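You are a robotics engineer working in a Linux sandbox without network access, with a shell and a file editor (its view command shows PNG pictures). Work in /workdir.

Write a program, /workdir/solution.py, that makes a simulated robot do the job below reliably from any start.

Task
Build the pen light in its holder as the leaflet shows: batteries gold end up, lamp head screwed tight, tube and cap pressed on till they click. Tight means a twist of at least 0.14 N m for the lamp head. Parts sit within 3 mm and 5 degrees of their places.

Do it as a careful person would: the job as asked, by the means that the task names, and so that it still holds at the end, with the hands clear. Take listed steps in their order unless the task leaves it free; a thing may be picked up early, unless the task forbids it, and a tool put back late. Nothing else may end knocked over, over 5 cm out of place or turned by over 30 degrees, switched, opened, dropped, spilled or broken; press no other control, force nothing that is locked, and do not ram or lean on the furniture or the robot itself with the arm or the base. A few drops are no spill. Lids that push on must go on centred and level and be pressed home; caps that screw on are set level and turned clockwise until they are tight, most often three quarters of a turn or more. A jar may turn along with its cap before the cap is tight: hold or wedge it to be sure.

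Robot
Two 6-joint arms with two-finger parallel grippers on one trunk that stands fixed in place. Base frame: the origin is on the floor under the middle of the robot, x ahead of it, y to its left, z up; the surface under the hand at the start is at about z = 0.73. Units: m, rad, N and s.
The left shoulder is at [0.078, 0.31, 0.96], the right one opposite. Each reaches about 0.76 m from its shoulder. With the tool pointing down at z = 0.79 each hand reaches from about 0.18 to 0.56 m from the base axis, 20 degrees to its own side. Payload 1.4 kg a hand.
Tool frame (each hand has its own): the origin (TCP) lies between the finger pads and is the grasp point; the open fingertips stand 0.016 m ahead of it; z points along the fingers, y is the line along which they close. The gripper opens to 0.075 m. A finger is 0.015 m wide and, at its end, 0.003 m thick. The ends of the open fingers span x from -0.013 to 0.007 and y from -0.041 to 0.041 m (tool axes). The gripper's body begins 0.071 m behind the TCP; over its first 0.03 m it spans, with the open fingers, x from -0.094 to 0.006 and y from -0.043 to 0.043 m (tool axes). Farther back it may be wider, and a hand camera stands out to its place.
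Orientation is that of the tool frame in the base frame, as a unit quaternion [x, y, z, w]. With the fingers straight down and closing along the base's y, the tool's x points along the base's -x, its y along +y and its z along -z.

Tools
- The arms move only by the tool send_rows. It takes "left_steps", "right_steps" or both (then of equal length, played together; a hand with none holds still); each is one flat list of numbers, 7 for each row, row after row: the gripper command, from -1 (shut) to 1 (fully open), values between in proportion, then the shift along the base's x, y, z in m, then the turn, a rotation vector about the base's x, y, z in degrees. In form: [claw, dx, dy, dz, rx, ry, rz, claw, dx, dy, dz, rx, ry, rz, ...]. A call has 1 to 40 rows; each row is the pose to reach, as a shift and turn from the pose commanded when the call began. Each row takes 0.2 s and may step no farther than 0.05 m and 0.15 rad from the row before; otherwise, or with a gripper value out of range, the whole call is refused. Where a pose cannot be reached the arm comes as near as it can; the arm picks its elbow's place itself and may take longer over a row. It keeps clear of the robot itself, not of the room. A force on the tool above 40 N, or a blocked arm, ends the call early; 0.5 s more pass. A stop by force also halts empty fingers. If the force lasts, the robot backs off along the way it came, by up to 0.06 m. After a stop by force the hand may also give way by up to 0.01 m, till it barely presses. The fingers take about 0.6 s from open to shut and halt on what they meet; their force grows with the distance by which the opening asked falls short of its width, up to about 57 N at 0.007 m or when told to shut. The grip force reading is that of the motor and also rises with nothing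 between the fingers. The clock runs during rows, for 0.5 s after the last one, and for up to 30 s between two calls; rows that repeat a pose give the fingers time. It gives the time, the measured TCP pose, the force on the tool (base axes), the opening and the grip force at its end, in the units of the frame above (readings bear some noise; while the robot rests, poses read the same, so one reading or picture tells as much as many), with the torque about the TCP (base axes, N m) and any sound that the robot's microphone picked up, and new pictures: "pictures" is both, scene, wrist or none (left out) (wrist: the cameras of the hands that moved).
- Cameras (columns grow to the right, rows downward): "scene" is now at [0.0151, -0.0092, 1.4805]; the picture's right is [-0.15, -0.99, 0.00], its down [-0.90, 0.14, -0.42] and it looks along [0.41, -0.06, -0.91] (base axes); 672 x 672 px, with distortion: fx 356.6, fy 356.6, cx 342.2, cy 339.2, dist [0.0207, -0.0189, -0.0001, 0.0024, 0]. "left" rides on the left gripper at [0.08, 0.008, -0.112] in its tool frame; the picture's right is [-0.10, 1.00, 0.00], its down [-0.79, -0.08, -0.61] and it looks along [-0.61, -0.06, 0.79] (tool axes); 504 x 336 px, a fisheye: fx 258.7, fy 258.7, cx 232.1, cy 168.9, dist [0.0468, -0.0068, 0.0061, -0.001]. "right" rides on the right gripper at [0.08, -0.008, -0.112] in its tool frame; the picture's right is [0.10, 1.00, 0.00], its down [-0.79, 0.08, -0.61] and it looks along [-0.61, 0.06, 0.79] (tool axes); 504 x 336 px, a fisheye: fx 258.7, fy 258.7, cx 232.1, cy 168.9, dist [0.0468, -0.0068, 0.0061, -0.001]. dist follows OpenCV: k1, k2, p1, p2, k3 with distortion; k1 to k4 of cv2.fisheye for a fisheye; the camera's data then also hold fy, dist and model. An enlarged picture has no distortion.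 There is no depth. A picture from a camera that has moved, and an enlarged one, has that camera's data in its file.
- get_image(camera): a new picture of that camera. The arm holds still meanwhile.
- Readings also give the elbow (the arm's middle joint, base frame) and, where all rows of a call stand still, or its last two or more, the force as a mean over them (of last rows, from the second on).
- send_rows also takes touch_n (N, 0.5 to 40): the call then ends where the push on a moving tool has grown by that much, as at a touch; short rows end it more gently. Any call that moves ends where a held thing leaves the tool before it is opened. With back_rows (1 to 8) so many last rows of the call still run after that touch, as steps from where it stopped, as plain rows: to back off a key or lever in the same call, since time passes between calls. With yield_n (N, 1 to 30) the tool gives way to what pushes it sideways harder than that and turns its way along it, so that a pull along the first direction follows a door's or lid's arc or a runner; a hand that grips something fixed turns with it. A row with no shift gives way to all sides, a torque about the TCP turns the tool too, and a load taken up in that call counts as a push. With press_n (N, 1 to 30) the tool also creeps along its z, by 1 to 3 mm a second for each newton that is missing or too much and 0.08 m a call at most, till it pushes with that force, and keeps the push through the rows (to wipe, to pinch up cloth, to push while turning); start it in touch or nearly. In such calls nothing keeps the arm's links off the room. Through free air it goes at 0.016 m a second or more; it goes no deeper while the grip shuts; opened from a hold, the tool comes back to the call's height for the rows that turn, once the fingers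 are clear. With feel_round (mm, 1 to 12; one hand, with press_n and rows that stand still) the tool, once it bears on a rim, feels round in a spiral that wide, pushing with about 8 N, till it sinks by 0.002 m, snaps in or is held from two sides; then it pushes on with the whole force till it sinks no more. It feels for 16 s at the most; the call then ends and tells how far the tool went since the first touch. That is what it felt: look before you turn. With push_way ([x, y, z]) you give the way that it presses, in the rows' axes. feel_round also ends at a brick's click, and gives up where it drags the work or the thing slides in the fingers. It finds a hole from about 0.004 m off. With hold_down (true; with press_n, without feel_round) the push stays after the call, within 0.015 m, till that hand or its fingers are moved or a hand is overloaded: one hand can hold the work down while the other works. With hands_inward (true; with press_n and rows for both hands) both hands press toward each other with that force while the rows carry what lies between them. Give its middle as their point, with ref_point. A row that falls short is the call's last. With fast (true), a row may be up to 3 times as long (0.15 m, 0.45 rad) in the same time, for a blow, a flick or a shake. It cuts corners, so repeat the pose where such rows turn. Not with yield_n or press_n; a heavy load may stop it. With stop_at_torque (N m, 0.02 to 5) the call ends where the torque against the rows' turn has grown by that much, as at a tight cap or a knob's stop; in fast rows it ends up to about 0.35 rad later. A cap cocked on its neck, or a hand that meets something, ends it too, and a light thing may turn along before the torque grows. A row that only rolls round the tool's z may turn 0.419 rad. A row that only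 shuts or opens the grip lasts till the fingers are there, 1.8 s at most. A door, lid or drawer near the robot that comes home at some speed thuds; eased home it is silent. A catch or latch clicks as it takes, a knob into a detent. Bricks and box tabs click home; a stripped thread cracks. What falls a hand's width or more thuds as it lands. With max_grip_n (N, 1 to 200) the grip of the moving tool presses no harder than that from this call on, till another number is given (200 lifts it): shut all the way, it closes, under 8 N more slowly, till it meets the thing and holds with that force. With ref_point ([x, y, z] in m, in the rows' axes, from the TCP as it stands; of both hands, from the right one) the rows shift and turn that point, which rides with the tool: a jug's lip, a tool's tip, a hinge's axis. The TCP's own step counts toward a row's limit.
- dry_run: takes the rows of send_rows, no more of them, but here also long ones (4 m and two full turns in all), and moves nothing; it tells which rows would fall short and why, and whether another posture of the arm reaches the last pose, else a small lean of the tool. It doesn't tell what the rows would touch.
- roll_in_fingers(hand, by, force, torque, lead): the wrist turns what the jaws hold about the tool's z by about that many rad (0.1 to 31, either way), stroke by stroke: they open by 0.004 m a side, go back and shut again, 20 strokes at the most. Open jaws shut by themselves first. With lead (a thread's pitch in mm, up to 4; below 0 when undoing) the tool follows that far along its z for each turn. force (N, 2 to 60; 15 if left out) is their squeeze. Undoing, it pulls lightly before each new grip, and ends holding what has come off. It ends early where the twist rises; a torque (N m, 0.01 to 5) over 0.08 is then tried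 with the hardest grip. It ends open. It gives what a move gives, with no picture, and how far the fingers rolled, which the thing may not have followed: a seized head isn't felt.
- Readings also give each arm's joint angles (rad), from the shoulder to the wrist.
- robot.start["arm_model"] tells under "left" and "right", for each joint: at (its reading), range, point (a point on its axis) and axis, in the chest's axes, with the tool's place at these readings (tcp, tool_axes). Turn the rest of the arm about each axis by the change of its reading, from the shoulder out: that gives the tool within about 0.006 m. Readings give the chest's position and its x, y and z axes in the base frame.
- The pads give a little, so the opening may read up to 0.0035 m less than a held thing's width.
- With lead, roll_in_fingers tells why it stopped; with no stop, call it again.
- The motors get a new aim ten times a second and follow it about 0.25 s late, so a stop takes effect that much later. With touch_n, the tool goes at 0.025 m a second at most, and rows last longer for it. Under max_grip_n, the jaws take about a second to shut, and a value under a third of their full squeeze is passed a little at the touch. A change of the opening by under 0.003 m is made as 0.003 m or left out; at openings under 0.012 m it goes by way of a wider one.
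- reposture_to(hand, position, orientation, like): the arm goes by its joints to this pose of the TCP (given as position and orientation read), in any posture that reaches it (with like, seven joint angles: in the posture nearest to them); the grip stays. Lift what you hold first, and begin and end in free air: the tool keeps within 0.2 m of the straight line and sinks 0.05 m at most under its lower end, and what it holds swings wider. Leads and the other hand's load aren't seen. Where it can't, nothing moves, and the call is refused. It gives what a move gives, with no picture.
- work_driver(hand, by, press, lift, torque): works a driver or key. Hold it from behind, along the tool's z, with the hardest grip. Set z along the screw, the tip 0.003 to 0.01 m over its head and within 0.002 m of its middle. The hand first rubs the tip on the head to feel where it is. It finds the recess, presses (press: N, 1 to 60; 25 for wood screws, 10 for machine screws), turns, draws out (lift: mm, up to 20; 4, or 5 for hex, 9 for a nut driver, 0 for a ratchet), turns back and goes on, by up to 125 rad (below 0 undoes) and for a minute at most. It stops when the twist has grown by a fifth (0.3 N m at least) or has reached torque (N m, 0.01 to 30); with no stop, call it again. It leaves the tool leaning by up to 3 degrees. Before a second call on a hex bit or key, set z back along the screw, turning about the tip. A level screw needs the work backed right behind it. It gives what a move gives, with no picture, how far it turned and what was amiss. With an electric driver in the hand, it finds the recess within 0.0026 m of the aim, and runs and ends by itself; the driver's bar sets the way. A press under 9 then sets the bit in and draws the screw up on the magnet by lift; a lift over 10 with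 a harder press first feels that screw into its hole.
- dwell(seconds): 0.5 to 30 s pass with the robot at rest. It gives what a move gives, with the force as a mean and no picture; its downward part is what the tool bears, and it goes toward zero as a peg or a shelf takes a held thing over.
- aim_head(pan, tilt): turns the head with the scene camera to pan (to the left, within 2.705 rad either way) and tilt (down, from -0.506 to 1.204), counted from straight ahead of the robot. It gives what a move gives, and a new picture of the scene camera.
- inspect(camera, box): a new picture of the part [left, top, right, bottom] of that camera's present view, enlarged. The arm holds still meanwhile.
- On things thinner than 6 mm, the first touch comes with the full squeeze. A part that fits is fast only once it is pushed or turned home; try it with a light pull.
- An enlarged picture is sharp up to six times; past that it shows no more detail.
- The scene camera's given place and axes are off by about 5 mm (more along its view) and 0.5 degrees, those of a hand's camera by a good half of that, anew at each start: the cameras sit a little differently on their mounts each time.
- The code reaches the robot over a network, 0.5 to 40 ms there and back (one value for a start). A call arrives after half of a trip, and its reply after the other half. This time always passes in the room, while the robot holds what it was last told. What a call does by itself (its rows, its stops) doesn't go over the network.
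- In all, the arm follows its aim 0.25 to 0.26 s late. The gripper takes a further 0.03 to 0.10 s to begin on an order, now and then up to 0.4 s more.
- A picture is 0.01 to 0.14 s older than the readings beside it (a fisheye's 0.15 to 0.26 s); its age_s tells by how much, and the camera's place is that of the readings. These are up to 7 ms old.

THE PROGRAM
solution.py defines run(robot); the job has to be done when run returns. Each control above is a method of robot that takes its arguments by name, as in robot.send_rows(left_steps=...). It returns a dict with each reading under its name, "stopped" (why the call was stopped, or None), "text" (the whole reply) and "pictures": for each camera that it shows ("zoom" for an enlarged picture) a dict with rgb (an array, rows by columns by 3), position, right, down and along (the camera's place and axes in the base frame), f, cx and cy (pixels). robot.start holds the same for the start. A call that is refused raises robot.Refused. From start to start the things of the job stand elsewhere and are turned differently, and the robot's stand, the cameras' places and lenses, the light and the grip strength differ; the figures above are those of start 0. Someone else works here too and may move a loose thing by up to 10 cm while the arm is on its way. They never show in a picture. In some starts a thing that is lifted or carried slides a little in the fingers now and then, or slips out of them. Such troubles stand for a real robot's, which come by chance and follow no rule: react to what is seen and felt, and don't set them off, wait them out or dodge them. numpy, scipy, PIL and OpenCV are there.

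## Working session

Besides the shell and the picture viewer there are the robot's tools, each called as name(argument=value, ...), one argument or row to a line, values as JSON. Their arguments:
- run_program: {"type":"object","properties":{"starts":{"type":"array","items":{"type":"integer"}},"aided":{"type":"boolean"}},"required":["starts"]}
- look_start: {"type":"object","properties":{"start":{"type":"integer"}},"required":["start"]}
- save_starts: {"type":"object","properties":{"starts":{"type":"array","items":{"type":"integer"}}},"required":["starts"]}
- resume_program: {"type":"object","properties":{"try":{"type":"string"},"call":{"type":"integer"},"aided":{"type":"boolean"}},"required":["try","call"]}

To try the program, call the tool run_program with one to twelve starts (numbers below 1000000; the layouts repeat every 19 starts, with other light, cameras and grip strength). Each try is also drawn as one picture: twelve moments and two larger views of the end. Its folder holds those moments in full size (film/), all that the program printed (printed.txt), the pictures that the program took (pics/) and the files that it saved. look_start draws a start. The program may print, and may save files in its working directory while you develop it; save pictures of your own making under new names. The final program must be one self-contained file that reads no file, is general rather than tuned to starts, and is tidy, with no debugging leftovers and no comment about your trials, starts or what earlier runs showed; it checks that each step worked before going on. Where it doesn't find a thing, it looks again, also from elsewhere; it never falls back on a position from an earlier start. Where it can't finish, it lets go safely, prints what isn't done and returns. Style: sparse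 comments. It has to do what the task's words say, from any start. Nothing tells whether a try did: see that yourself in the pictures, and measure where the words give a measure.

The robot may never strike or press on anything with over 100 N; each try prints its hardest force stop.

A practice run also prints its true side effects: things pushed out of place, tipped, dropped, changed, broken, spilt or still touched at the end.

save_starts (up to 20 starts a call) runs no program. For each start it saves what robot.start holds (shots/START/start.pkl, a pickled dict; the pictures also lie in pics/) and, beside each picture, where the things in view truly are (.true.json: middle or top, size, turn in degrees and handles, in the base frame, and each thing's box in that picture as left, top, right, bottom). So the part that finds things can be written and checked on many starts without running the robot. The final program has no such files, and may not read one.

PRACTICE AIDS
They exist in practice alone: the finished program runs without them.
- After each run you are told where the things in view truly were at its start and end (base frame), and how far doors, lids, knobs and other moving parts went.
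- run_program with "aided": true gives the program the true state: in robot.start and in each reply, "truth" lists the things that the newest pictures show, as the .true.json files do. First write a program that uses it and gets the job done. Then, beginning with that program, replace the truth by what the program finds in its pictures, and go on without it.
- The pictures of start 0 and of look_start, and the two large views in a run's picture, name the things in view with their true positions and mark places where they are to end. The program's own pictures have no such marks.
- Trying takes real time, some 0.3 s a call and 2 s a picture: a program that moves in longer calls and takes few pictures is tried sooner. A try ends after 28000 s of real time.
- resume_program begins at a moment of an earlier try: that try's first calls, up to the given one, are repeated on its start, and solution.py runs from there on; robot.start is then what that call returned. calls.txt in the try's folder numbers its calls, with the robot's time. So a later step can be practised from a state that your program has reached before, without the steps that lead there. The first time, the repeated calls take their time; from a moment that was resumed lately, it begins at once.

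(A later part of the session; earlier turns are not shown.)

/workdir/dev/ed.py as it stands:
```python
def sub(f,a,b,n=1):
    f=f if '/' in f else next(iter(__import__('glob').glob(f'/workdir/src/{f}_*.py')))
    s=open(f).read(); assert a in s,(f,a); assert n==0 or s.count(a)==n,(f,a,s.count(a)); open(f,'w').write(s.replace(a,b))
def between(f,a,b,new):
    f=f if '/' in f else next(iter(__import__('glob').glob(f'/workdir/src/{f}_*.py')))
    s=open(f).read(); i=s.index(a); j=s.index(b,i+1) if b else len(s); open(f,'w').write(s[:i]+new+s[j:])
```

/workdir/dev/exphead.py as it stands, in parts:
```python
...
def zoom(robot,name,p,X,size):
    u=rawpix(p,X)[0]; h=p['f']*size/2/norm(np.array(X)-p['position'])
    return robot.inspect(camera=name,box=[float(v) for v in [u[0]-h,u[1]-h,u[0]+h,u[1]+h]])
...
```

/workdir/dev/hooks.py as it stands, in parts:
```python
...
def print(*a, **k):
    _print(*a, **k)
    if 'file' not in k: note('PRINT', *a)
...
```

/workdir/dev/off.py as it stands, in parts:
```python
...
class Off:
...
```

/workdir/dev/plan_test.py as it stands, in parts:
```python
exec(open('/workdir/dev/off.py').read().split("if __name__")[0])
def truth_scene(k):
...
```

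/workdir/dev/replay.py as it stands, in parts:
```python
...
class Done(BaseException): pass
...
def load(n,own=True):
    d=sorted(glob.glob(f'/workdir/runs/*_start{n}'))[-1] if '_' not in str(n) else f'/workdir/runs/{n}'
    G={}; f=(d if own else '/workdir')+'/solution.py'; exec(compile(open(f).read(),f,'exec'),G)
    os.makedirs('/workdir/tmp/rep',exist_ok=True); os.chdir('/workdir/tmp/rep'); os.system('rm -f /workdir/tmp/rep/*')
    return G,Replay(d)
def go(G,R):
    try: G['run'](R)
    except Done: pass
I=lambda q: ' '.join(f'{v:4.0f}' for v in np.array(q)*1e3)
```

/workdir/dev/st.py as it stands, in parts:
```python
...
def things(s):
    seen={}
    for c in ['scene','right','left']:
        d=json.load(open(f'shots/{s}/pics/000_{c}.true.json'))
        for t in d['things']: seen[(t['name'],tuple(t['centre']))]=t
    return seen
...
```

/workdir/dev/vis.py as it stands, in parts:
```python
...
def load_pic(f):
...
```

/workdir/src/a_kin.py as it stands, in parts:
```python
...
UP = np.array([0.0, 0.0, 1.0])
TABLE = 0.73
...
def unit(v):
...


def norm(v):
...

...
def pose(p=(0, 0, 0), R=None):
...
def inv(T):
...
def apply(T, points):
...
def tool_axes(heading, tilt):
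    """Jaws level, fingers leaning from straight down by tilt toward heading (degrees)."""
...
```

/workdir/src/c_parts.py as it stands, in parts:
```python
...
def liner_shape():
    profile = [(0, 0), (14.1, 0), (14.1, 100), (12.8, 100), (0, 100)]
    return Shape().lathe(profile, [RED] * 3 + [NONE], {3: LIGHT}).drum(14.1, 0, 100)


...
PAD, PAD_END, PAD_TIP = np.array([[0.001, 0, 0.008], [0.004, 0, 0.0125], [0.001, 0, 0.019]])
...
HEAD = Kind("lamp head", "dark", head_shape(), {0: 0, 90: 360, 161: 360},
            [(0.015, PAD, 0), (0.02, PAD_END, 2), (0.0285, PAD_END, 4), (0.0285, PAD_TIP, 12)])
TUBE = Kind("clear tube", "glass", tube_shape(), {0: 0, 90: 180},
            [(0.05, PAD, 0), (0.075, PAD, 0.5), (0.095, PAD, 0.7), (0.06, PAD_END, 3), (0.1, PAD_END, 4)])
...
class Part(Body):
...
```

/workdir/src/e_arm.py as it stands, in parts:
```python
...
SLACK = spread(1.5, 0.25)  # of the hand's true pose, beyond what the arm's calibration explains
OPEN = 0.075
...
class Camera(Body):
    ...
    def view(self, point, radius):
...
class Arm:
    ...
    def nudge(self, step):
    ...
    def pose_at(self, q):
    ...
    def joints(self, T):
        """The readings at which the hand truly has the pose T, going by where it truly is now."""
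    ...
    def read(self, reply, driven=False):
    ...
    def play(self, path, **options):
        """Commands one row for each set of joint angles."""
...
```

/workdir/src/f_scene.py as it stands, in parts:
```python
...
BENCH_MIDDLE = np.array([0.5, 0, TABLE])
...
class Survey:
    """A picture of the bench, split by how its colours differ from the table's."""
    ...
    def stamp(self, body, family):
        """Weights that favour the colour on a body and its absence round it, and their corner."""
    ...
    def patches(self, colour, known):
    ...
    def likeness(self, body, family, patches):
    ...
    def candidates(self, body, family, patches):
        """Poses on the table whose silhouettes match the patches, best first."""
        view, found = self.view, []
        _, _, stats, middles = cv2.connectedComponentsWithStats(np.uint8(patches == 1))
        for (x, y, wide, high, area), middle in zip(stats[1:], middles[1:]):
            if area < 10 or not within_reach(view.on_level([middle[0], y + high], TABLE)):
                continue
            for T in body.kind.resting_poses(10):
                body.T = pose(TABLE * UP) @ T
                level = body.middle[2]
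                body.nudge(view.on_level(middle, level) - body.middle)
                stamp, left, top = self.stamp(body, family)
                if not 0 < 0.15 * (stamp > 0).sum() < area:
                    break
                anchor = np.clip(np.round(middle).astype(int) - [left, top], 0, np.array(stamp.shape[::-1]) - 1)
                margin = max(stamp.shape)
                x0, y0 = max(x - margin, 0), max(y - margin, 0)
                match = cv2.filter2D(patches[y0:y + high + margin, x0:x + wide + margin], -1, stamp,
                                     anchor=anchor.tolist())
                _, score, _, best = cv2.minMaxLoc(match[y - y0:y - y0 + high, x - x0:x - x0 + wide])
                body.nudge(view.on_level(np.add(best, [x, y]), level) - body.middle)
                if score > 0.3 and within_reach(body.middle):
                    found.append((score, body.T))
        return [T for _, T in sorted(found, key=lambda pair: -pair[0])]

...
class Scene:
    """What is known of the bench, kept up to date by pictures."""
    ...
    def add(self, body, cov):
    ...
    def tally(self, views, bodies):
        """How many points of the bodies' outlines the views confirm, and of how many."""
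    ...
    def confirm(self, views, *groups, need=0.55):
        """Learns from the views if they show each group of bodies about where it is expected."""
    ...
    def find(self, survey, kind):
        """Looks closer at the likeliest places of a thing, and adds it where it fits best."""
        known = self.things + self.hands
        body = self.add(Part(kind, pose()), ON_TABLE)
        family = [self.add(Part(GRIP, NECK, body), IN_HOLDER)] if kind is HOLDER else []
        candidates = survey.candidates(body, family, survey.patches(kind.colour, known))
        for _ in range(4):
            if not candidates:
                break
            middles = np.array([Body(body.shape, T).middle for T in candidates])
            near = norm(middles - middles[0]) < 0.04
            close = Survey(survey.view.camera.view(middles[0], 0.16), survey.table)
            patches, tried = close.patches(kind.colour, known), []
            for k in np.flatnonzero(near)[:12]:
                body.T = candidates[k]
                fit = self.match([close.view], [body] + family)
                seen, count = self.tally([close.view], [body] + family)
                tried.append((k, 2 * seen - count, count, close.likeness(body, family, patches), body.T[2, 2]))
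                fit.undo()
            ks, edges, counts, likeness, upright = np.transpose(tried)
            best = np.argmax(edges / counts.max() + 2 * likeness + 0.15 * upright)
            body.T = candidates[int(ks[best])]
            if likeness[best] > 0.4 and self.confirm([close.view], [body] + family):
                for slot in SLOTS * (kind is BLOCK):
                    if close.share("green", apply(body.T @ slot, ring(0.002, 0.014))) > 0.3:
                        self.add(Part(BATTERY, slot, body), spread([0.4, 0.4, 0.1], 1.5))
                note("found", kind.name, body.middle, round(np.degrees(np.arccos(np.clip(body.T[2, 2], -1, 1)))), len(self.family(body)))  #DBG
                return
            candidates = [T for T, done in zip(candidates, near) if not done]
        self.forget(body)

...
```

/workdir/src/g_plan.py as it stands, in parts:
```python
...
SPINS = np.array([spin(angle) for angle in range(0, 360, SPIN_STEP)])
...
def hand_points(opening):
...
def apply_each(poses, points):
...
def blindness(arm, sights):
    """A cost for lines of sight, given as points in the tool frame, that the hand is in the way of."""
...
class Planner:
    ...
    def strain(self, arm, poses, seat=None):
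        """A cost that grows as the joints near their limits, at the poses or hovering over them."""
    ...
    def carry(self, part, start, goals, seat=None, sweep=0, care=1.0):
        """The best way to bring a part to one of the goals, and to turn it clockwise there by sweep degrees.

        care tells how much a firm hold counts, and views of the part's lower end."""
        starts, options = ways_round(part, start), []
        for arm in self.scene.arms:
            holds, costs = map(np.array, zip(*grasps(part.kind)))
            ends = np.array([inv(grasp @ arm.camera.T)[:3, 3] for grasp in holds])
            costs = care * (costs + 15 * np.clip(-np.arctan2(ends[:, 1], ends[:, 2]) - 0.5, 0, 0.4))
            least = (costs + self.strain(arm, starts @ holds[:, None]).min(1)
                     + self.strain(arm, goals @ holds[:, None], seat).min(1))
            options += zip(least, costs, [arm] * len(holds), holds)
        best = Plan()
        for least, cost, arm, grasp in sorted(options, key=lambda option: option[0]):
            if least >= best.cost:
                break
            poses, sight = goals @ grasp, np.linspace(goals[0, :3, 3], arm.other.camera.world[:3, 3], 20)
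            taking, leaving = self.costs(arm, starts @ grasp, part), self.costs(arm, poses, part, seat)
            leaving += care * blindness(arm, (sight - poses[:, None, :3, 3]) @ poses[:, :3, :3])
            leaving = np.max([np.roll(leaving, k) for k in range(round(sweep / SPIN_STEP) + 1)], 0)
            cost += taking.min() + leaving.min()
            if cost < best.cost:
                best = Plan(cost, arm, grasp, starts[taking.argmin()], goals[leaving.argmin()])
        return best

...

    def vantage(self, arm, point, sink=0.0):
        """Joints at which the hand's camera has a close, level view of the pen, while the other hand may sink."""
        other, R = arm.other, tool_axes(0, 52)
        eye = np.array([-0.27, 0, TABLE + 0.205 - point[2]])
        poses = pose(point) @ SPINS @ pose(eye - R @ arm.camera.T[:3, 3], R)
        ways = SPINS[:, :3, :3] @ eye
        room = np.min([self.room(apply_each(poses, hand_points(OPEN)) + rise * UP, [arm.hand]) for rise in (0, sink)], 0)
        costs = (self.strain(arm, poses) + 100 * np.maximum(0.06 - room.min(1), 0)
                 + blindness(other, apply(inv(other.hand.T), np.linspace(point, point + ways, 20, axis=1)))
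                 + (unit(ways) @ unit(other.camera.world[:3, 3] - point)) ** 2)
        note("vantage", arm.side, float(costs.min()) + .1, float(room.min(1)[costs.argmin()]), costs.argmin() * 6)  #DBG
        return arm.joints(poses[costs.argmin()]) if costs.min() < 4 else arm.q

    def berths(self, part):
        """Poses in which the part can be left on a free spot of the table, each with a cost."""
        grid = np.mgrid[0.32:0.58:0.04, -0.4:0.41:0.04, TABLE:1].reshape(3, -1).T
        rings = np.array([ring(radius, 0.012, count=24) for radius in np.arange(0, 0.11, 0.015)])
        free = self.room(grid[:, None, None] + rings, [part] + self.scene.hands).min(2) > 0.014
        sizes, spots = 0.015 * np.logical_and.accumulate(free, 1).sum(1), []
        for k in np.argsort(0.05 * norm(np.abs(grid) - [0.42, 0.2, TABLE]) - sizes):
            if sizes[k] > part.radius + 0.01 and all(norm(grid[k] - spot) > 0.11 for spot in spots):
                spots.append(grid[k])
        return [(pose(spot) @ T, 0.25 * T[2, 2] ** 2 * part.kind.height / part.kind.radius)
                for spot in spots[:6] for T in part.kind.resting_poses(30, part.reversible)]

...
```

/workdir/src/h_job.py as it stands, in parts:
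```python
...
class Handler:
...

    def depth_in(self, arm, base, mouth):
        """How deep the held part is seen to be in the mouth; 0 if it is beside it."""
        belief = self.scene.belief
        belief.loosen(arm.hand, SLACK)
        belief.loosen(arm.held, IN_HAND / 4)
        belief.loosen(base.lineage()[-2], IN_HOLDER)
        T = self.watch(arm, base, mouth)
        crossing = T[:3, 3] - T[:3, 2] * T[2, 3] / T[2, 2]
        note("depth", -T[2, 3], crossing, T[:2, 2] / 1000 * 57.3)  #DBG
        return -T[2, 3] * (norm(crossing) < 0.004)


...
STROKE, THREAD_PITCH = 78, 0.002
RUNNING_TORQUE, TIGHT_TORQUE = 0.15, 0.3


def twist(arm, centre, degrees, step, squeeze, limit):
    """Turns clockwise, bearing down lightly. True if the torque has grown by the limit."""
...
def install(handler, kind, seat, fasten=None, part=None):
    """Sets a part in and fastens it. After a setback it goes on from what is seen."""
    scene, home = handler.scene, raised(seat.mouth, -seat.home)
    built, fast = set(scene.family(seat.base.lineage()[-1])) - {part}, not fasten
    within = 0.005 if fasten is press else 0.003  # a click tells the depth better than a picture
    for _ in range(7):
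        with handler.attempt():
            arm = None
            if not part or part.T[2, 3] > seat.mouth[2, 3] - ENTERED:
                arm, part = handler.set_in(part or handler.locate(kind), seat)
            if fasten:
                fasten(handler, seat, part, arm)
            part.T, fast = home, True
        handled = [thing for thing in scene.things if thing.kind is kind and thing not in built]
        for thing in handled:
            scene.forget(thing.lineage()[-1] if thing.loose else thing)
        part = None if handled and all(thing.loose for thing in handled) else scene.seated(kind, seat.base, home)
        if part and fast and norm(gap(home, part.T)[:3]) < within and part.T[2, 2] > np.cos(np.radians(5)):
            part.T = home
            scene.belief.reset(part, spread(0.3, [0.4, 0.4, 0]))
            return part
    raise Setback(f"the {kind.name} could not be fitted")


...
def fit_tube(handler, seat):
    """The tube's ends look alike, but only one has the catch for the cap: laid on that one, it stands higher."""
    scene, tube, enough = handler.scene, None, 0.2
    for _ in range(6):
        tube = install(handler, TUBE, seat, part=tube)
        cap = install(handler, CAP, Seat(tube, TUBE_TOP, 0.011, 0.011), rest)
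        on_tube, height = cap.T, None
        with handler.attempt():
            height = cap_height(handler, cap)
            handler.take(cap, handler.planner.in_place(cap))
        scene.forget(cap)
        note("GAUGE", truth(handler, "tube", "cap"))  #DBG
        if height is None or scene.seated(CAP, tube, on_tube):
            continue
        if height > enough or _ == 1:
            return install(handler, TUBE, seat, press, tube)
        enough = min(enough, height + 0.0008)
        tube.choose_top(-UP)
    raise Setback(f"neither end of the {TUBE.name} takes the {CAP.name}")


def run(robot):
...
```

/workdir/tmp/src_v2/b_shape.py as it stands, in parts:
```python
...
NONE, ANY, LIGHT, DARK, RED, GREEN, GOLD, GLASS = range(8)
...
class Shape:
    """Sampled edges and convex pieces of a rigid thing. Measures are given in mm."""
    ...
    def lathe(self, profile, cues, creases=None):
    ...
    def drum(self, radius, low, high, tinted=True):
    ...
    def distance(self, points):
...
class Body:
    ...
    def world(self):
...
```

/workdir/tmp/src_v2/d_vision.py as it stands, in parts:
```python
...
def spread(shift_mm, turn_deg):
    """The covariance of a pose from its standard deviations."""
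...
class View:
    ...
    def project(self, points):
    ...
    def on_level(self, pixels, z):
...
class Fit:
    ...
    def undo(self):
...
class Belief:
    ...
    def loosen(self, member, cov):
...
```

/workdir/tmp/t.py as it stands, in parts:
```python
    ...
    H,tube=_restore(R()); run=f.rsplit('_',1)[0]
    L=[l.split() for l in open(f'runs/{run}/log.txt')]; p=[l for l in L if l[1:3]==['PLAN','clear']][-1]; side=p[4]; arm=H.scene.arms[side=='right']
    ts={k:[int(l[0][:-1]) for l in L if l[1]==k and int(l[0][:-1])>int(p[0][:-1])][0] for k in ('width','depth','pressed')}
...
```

View /workdir/tmp/a.png

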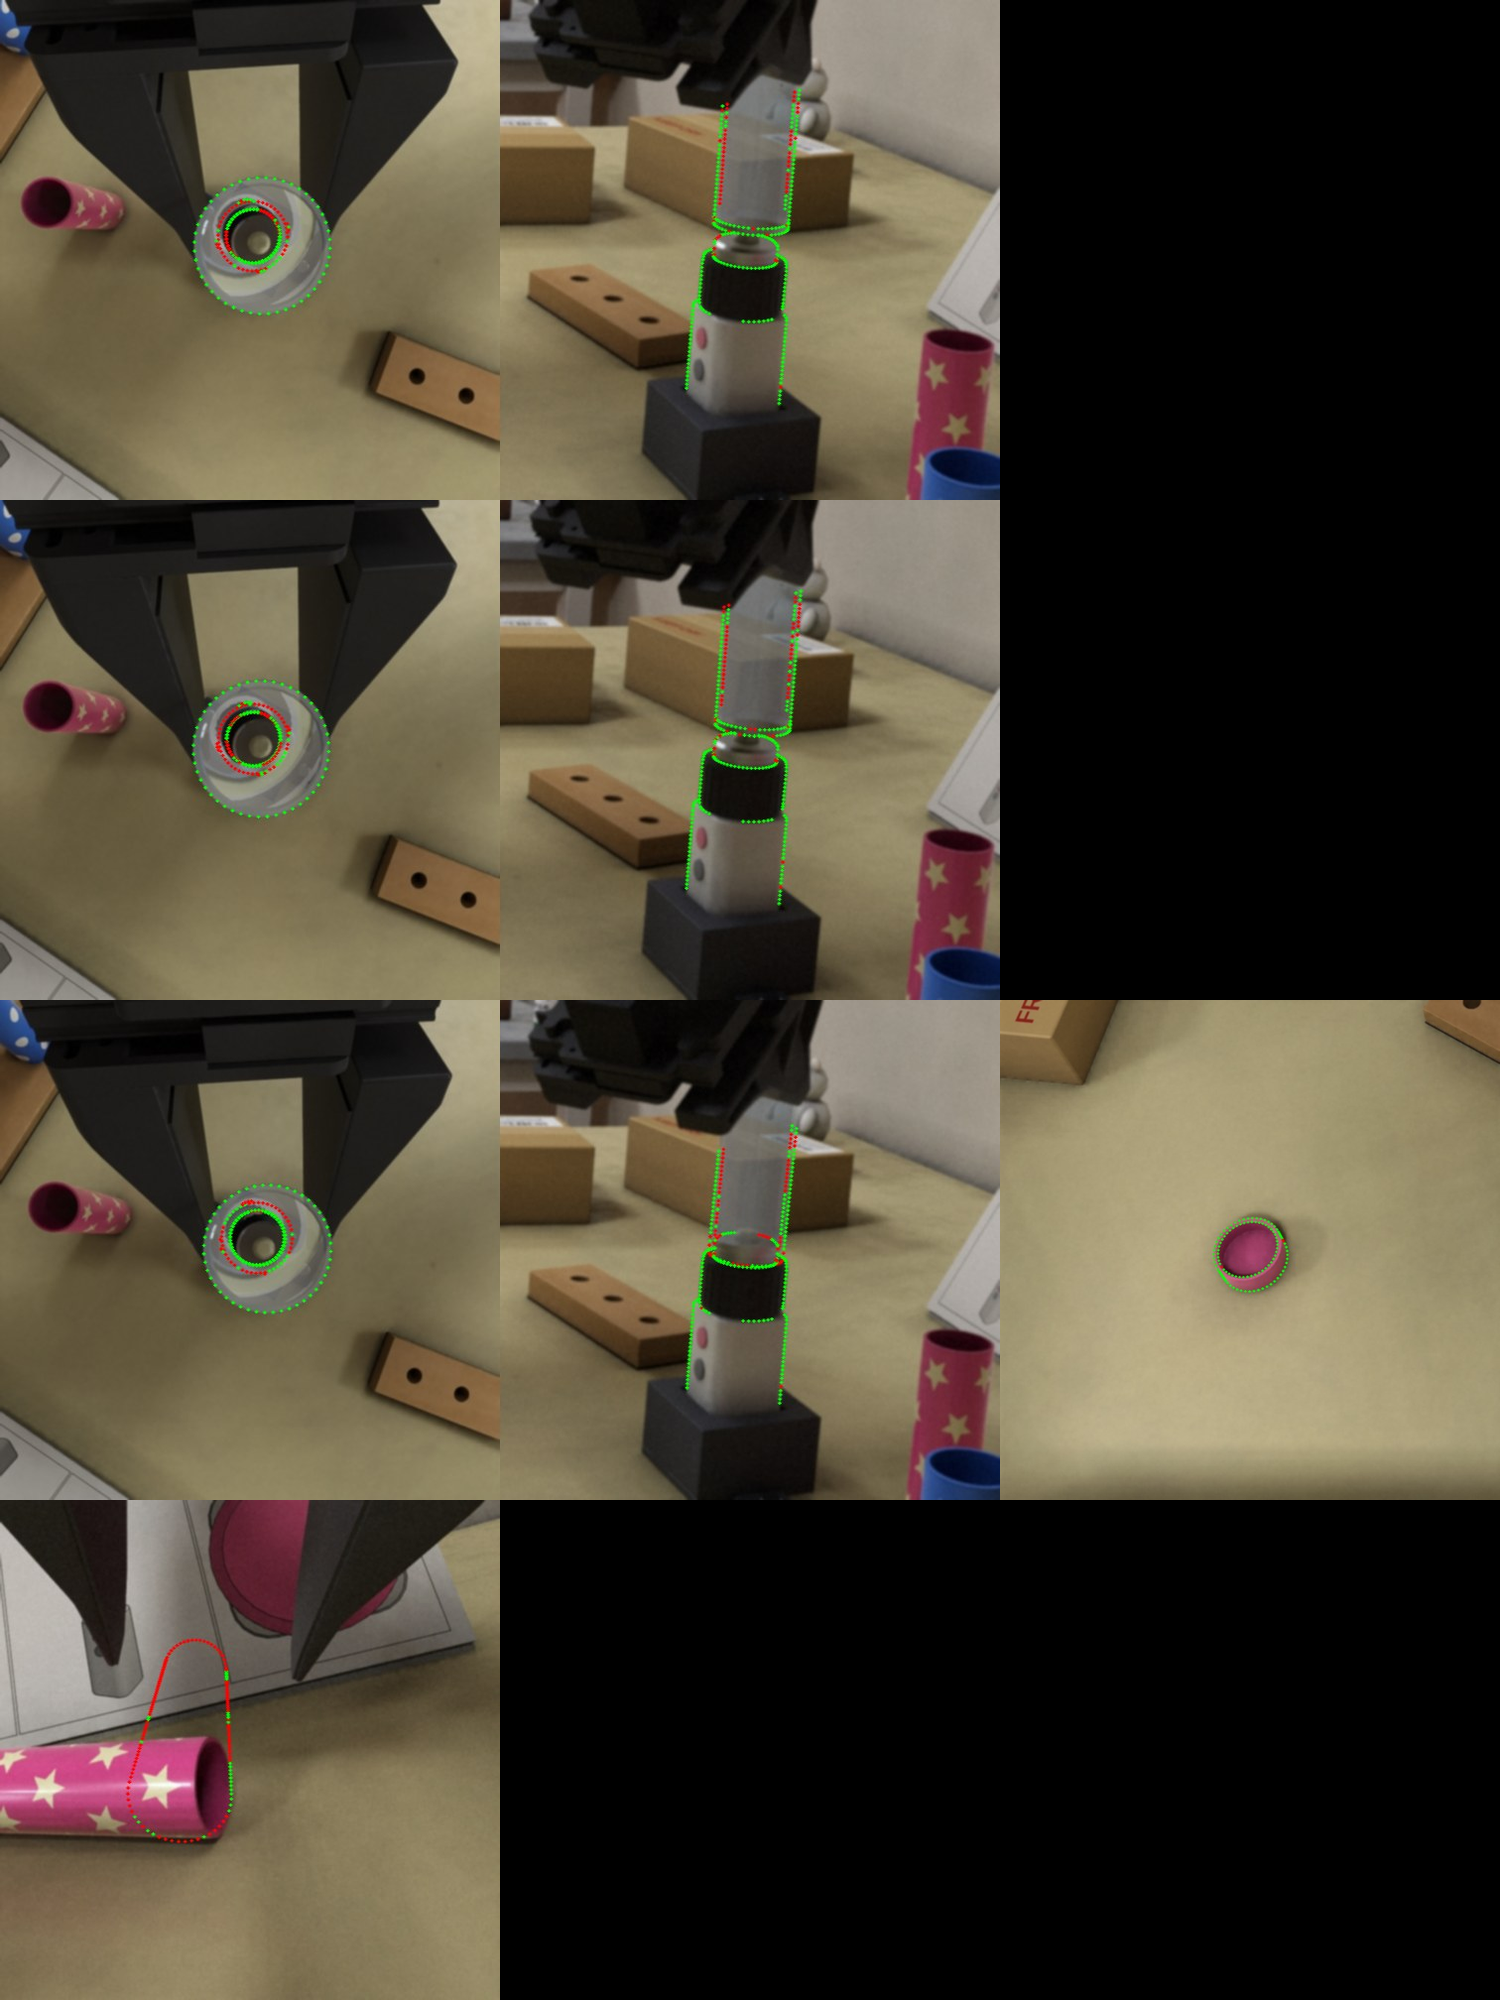

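```bash
cd /workdir; cat dev/off.py; head -8 runs/053_start16/log.txt | cut -c1-100; python3 - <<'E'
from PIL import Image
import glob,os,json
z=sorted(glob.glob('runs/053_start16/pics/*zoom.png'),key=lambda f:int(os.path.basename(f).split('_')[0]))
sc=[f for f in z if json.load(open(f[:-4]+'.json'))['position'][2]>1.3]
print(sc[:2],sc[-4:])
fs=['runs/053_start16/v003.jpg',sc[-3],sc[-2]]
o=Image.new('RGB',(1500,500))
for i,f in enumerate(fs): o.paste(Image.open(f).resize((500,500)),(500*(i%3),500*(i//3)))
o.save('tmp/a.png')
E
```

```text
# offline robot made from saved scene zooms
import glob,pickle,time,sys
for f in sorted(glob.glob('/workdir/src/*.py'))+['/workdir/dev/vis.py']: exec(compile(open(f).read(),f,'exec'))
np.set_printoptions(precision=1,suppress=True,linewidth=200)
U=np.array([1e3,1e3,1e3,57.3,57.3,57.3])
LAY=json.load(open('/workdir/dev/layouts.json'))
class Off:
    def __init__(s,n):
        s.start=pickle.load(open(f'shots/{n}/start.pkl','rb')); s.d='dev/pics8/'; s.z=[load_pic(f) for f in sorted(glob.glob(s.d+'*zoom.png'))]; s.raw=load_pic(s.d+'001_scene.png')
    def aim_head(s,**k): return {'pictures':{'scene':s.raw}}
    def inspect(s,camera,box):
        k=672/(box[2]-box[0]); f=s.raw['f']*k; c=(np.array([s.raw['cx'],s.raw['cy']])-box[:2])*k; out=np.zeros((672,672,3),np.uint8)
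        for z in s.z[:1 if k<2 else 9]:
            a=f/z['f']; cv2.warpAffine(z['rgb'],np.array([[a,0,c[0]-a*z['cx']],[0,a,c[1]-a*z['cy']]]),(672,672),out,cv2.INTER_LINEAR,cv2.BORDER_TRANSPARENT)
        return {'pictures':{'zoom':dict(rgb=out,f=f,cx=c[0],cy=c[1])}}
def note(*a): pass
if __name__=='__main__':
  for n in range(12):
    t=time.time(); S=Scene(Off(n)); S.arms=[]; tr={x['name']:x for x in (LAY[str(n)] if isinstance(LAY,dict) else LAY[n])}; o=[]
    S.take_stock()
    sv=Survey(S.camera.view(BENCH_MIDDLE,.56))
    for b in S.things:
        nm=b.kind.name
        if b.parent: o.append(nm[0]); continue
        c=np.array(tr[nm]['centre']) if nm in tr else np.array(tr['peg block']['centre'])+[0,.23,.004]
        f=S.family(b); o.append(f"{nm[-4:]} {norm(b.middle-c)*1e3:.0f} {b.T[2,2]:.0f} ({sv.likeness(b,f[1:],sv.patches(b.kind.colour,[x for x in S.things if x not in f])):.1f})")
    print(n,*o,round(time.time()-t,1))
1s    v1 l  0.98/144 [2.6 -1.0 -1.8]  
5s    v2 r  0.88/146 [1.3 -3.7 4.1]  
10s    v3 s iner 0.69/148 [3.0 -0.0 -1.3]  
10s found pink liner [708.6 -125.8 743.9] 90 1
10s    v4 s lder 0.93/274 [1.8 -0.8 -5.0]  
10s found holder [527.0 -51.5 748.0] 0 2
10s    v5 s lock 1.00/128 [0.2 -1.6 -0.6]  
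10s found battery block [497.3 87.7 739.0] 0 4
['runs/053_start16/pics/007_zoom.png', 'runs/053_start16/pics/008_zoom.png'] ['runs/053_start16/pics/790_zoom.png', 'runs/053_start16/pics/791_zoom.png', 'runs/053_start16/pics/792_zoom.png', 'runs/053_start16/pics/807_zoom.png']
```

View /workdir/tmp/a.png

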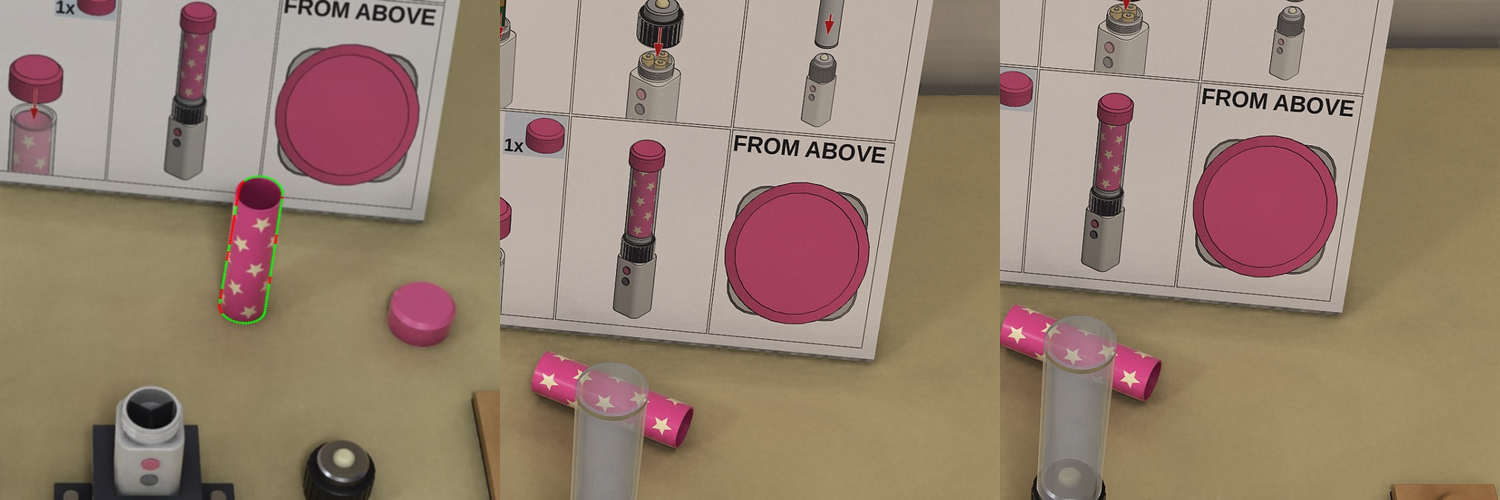

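```bash
cd /workdir; grep thud runs/053_start9/log.txt; cat > /tmp/r.py <<'E'
exec(open('/workdir/dev/replay.py').read())
G,R=load('053_start9'); G['Scene'].confirm=G['_confirm']; play=G['Arm'].play; H=[]
hi=G['Handler'].__init__
def init(s,sc): hi(s,sc); H.append(s)
G['Handler'].__init__=init
def p(self,path,**k):
    t=G['_S']['t']
    if t>846: raise Done()
    if t>829:
        tube=[x for x in H[0].scene.things if x.kind is G['TUBE']][0]; pts=G['hand_points'](.054)
        d=[tube.shape.distance(apply(inv(tube.world)@self.pose_at(q),pts)) for q in path]
        print(round(t,1),self.side,len(path),'pad',I(apply(inv(tube.world)@self.hand.T,PAD)),'q',I(self.q),'->',I(path[-1]),'\n   d',I([x.min() for x in d][:24]),'at',I(pts[np.min(d,0).argmin()]))
    play(self,path,**k)
G['Arm'].play=p; go(G,R)
E
python3 /tmp/r.py
```

```text
834s TEXT heard: thud
Looking again: the lamp head is not where it was.
830.0 left 4 pad    2    1   73 q -728  915  955 1126  576 1847 -> -727  910  947 1124  586 1847 
   d    7    7    7    7 at    6  -27   -2
832.2 left 3 pad    2    1   73 q -728  915  955 1126  576 1847 -> -727  910  947 1124  586 1847 
   d    7    7    7 at    6  -27   -2
833.5 left 10 pad    2    1   73 q -728  915  955 1126  576 1847 -> -727  941  790 1284  586 1847 
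   d    7    6    7    7    8    8    8    9    9    9 at   -3  -27   16
836.0 left 3 pad    1    1  109 q -728  916  822 1262  576 1847 -> -727  941  781 1284  586 1847 
   d    7    7    7 at   -3  -27   16
837.2 left 30 pad    2   -1  114 q -728  916  803 1269  576 1847 ->  720 -152 1972 1402 -802 1655 
   d   20   39   58   58   57   55   53   58   61   72   80   96  106  128  159  189  217  244  270  292  312  330  345  357 at   -3  -30   16
843.9 left 3 pad -259  322  158 q  712 -140 1958 1389 -780 1665 ->  720 -152 1972 1402 -816 1655 
   d  376  376  376 at  -88   29  -57
845.0 left 3 pad -246  522  -83 q  716 -140 1960 1391 -796 1665 ->  720 -152 1972 1402 -816 1655 
   d  533  533  533 at   -3  -30   16
```

```bash
cd /workdir; grep -n " 8[23][0-9]\.[0-9] s" runs/053_start9/calls.txt | paste -sd'|' | cut -c1-500; python3 - <<'E'
from PIL import Image
import glob,os,json
calls=[l.split() for l in open('runs/053_start9/calls.txt')]
ins=[float(c[1]) for c in calls if c[3]=='inspect']
z=sorted(glob.glob('runs/053_start9/pics/*zoom.png'),key=lambda f:int(os.path.basename(f).split('_')[0]))
fs=[f for f,t in zip(z,ins) if 820<t<833]
o=Image.new('RGB',(1000,1000))
for i,f in enumerate(fs): o.paste(Image.open(f).rotate(180).crop((180,170,330,320)).resize((500,500),Image.BICUBIC),(500*(i%2),500*(i//2)))
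o.save('tmp/a.png')
E
```

```text
349:349 822.3 s send_rows|350:350 822.3 s inspect|351:351 822.4 s inspect|352:352 824.8 s send_rows|353:353 826.6 s send_rows|354:354 828.3 s send_rows|355:355 830.0 s send_rows|356:356 830.1 s inspect|357:357 830.1 s inspect|358:358 832.2 s send_rows|359:359 833.5 s send_rows|360:360 836.0 s send_rows|361:361 837.2 s send_rows
```

View /workdir/tmp/a.png

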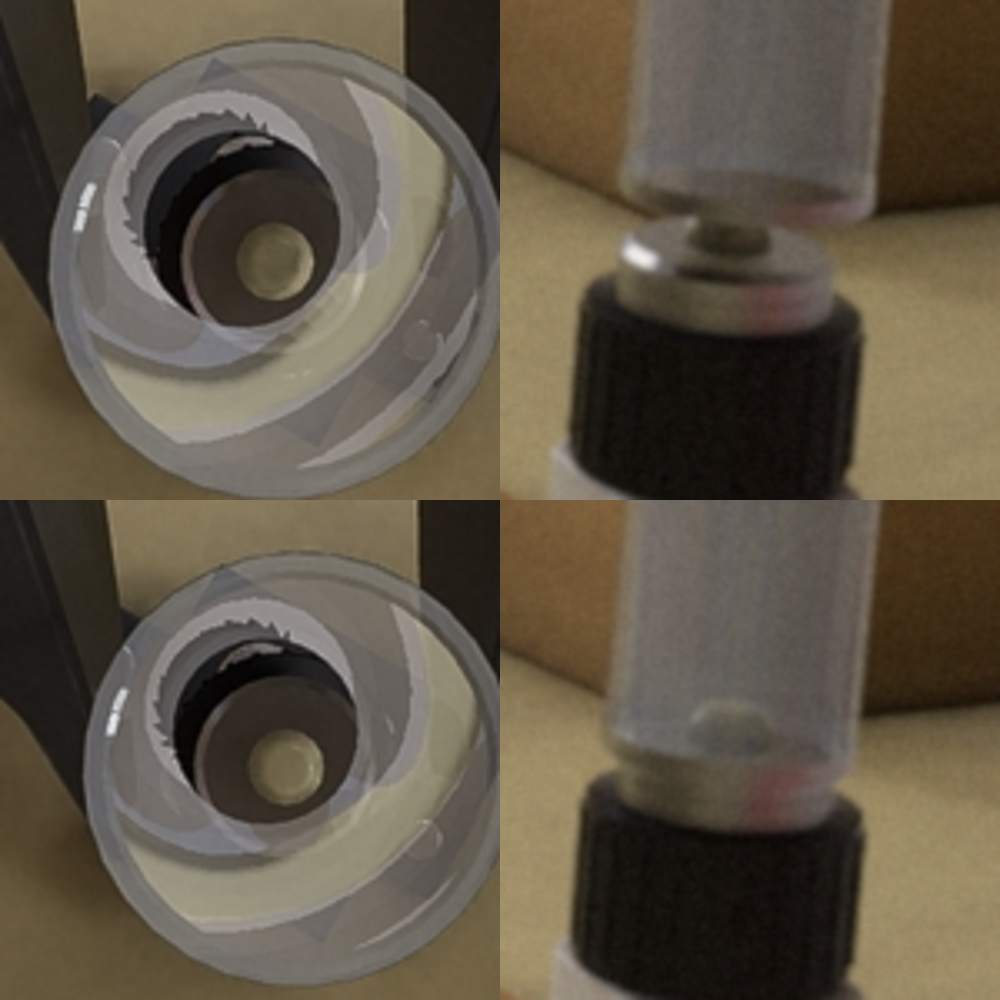

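```bash
cd /workdir; cat > /tmp/e.py <<'E'
exec(open('dev/ed.py').read())
between('h','    def depth_in(','        belief.loosen(arm.hand, SLACK)','''    def depth_in(self, arm, base, mouth):
        """How deep the held part is both felt and seen to be in the mouth; 0 if it is beside it."""
        belief, felt = self.scene.belief, -(inv(base.world @ mouth) @ arm.held.world)[2, 3]
''')
sub('h','''note("depth", -T[2, 3], crossing''','''note("depth", -T[2, 3], felt, crossing''')
sub('h','return -T[2, 3] * (norm(crossing) < 0.004)','return min(-T[2, 3], felt + 0.001) * (norm(crossing) < 0.004)')
sub('dev/s',"+'d'+w[2].replace('mm',''))","+'d'+w[2].replace('mm','')+('('+w[3][:-2]+')' if w[3][0]!='[' and abs(float(w[2].strip('m'))-float(w[3].strip('m')))>2 else ''))")
between('g','    def vantage(','    def berths(','''    def vantage(self, arm, point, sink):
        """Joints at which the hand's camera has a close, level view of the pen, while the other hand may sink."""
        other, R = arm.other, tool_axes(0, 52)
        stands = [pose([-away, 0, TABLE + 0.205 - point[2]] - R @ arm.camera.T[:3, 3], R) for away in (0.27, 0.32, 0.38)]
        poses = np.concatenate([pose(point) @ SPINS @ stand for stand in stands])
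        eyes, points = (poses @ arm.camera.T)[:, :3, 3], apply_each(poses, hand_points(OPEN))
        room = self.room(np.concatenate([points, points + sink * UP], 1), [arm.hand]).min(1)
        costs = (self.strain(arm, poses) + 100 * np.maximum(0.06 - room, 0) + 10 * norm(eyes - point)
                 + blindness(other, apply(inv(other.hand.T), np.linspace(point, eyes, 20, axis=1)))
                 + (unit(eyes - point) @ unit(other.camera.world[:3, 3] - point)) ** 2)
        note("vantage", arm.side, float(costs.min()) + .1, float(room[costs.argmin()]), costs.argmin() * 6)  #DBG
        return arm.joints(poses[costs.argmin()]) if costs.min() < 8 else arm.q

''')
sub('g','''        return [(pose(spot) @ T, 0.25 * T[2, 2] ** 2 * part.kind.height / part.kind.radius)
''','''        slim = part.kind.height / part.kind.radius
        return [(pose(spot) @ T, 0.25 * T[2, 2] ** 2 * slim + 3 * (1 - T[2, 2]) / slim)
''')
sub('g','''            ends = np.array([inv(grasp @ arm.camera.T)[:3, 3] for grasp in holds])
            costs = care * (costs + 15 * np.clip(-np.arctan2(ends[:, 1], ends[:, 2]) - 0.5, 0, 0.4))
''','''            seen = np.linalg.inv(holds @ arm.camera.T)
            aside = np.clip(-np.arctan2(seen[:, 1, 3], seen[:, 2, 3]) - 0.5, 0, 0.4)
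            end_on = (unit(seen[:, :3, 3]) * seen[:, :3, 2]).sum(1) ** 16
            costs = care * (costs + 15 * aside + 5 * end_on)
''')
sub('c','''    profile = [(0, 0), (14.1, 0), (14.1, 100), (12.8, 100), (0, 100)]
    return Shape().lathe(profile, [RED] * 3 + [NONE], {3: LIGHT}).drum(14.1, 0, 100)''','''    profile = [(0, 0), (12.8, 0), (14.1, 0), (14.1, 100), (12.8, 100), (0, 100)]
    return Shape().lathe(profile, [NONE, RED, RED, RED, NONE], {1: LIGHT, 4: LIGHT}).drum(14.1, 0, 100)''')
sub('f','''            near = norm(middles - middles[0]) < 0.04
''','''            spots = survey.view.on_level(survey.view.project(middles), TABLE)
            near, tilts = norm(spots - spots[0]) < 0.04, np.round([T[2, 2] for T in candidates], 1)
''')
sub('f','for k in np.flatnonzero(near)[:12]:','for k in np.concatenate([np.flatnonzero(near & (tilts == tilt))[:8] for tilt in set(tilts)]):')
sub('f','''        for _ in range(4):
            if not candidates:''','''        for _ in range(7):
            if not candidates:''')
between('f','                margin = max(stamp.shape)','                if score > 0.3','''                margin = max(stamp.shape)
                x0, y0, x1, y1 = (max(edge - out, 0) for out in (margin, margin // 4) for edge in (x, y))
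                match = cv2.filter2D(patches[y0:y + high + margin, x0:x + wide + margin], -1, stamp,
                                     anchor=anchor.tolist())
                window = match[y1 - y0:y - y0 + high + margin // 4, x1 - x0:x - x0 + wide + margin // 4]
                _, score, _, best = cv2.minMaxLoc(window)
                body.nudge(view.on_level(np.add(best, [x1, y1]), level) - body.middle)
''')
sub('f','''            if likeness[best] > 0.4 and self.confirm(''','''            note("try", kind.name, body.middle, *[f"{u:.0f}:{e / c:.2f}/{l:.2f}" for u in set(upright.round()) for _, e, c, l, _ in [max((t for t in tried if round(t[4]) == u), key=lambda t: t[1] / counts.max() + 2 * t[3])]])  #DBG
            if likeness[best] > 0.4 and self.confirm(''')
sub('h','handler.scene, None, 0.2','handler.scene, None, ON_CATCH')
sub('h',' or _ == 1:',':')
sub('h','''RUNNING_TORQUE, TIGHT_TORQUE = 0.15, 0.3
''','''RUNNING_TORQUE, TIGHT_TORQUE = 0.15, 0.3
CATCH = 0.0014  # how far a catch holds its part up till it clicks
ON_CATCH = 0.1249 + CATCH / 2
''')
sub('h','height + 0.0008','height + CATCH / 2')
E
python3 /tmp/e.py; cat > dev/refind.py <<'E'
# refind.py RUN T : the new finder on the scene pictures that a run took at time T
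exec(open('/workdir/dev/off.py').read().split("if __name__")[0])
import os
def note(*a): print(*[np.round(x*1e3).astype(int) if isinstance(x,np.ndarray) else x for x in a])
def scene_at(run,T):
    d=f'runs/{run}/'; calls=[l.split() for l in open(d+'calls.txt')]; ins=[float(c[1]) for c in calls if c[3]=='inspect']
    z=sorted(glob.glob(d+'pics/*zoom.png'),key=lambda f:int(os.path.basename(f).split('_')[0]))
    o=Off(int(run.split('start')[1])%19); o.raw=load_pic(d+'pics/001_scene.png')
    o.z=sorted([p for p in (load_pic(f) for f,t in zip(z,ins) if abs(t-T)<9) if p['position'][2]>1.3],key=lambda p:p['f'])
    S=Scene(o)
    for a,m in zip(S.arms,(1,-1)): a.hand.T=pose([.29,m*.385,.99],tool_axes(-m*52,45))
    return S
if __name__=='__main__':
    S=scene_at(sys.argv[1],float(sys.argv[2])); c=S.confirm
    def conf(v,*g,**k):
        f=S.match(v,*g); print('   support',S.tally(v,g[0])); f.undo(); return c(v,*g,**k)
    S.confirm=conf; sv=Survey(S.camera.view(BENCH_MIDDLE,.56))
    for k in sys.argv[3:]:
        if k=='PEN':
            G=S.things[-1]; h=S.add(Part(HEAD,pose(-.012*UP),G),spread(1,1)); S.add(Part(TUBE,pose(.024*UP),h),spread(1,1))
        else: S.find(sv,eval(k))
E
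sed -i 's/s.z\[:1 if k<2 else 9\]/s.z[:1 if k<2 else 99]/' dev/off.py
python3 dev/refind.py 053_start16 12 LINER; python3 dev/refind.py 053_start16 1350 HOLDER PEN LINER;  python3 dev/refind.py 051_start11 1345 LINER CAP
```

```text
try pink liner [ 695 -120  780] -0:0.18/0.72 1:0.83/0.88
   support (179.0, 196)
found pink liner [ 693 -120  780] 0 1
try pink liner [ 346 -196  780] -0:-0.41/0.46 1:0.26/0.83
   support (123.0, 196)
found pink liner [ 347 -197  780] 0 1
try end cap [ 477 -370  739] -0:0.06/0.26 1:0.00/0.38 -1:-0.02/0.41Traceback (most recent call last):
  File "/workdir/dev/refind.py", line 20, in <module>
    G=S.things[-1]; h=S.add(Part(HEAD,pose(-.012*UP),G),spread(1,1)); S.add(Part(TUBE,pose(.024*UP),h),spread(1,1))
      ~~~~~~~~^^^^
IndexError: list index out of range
```

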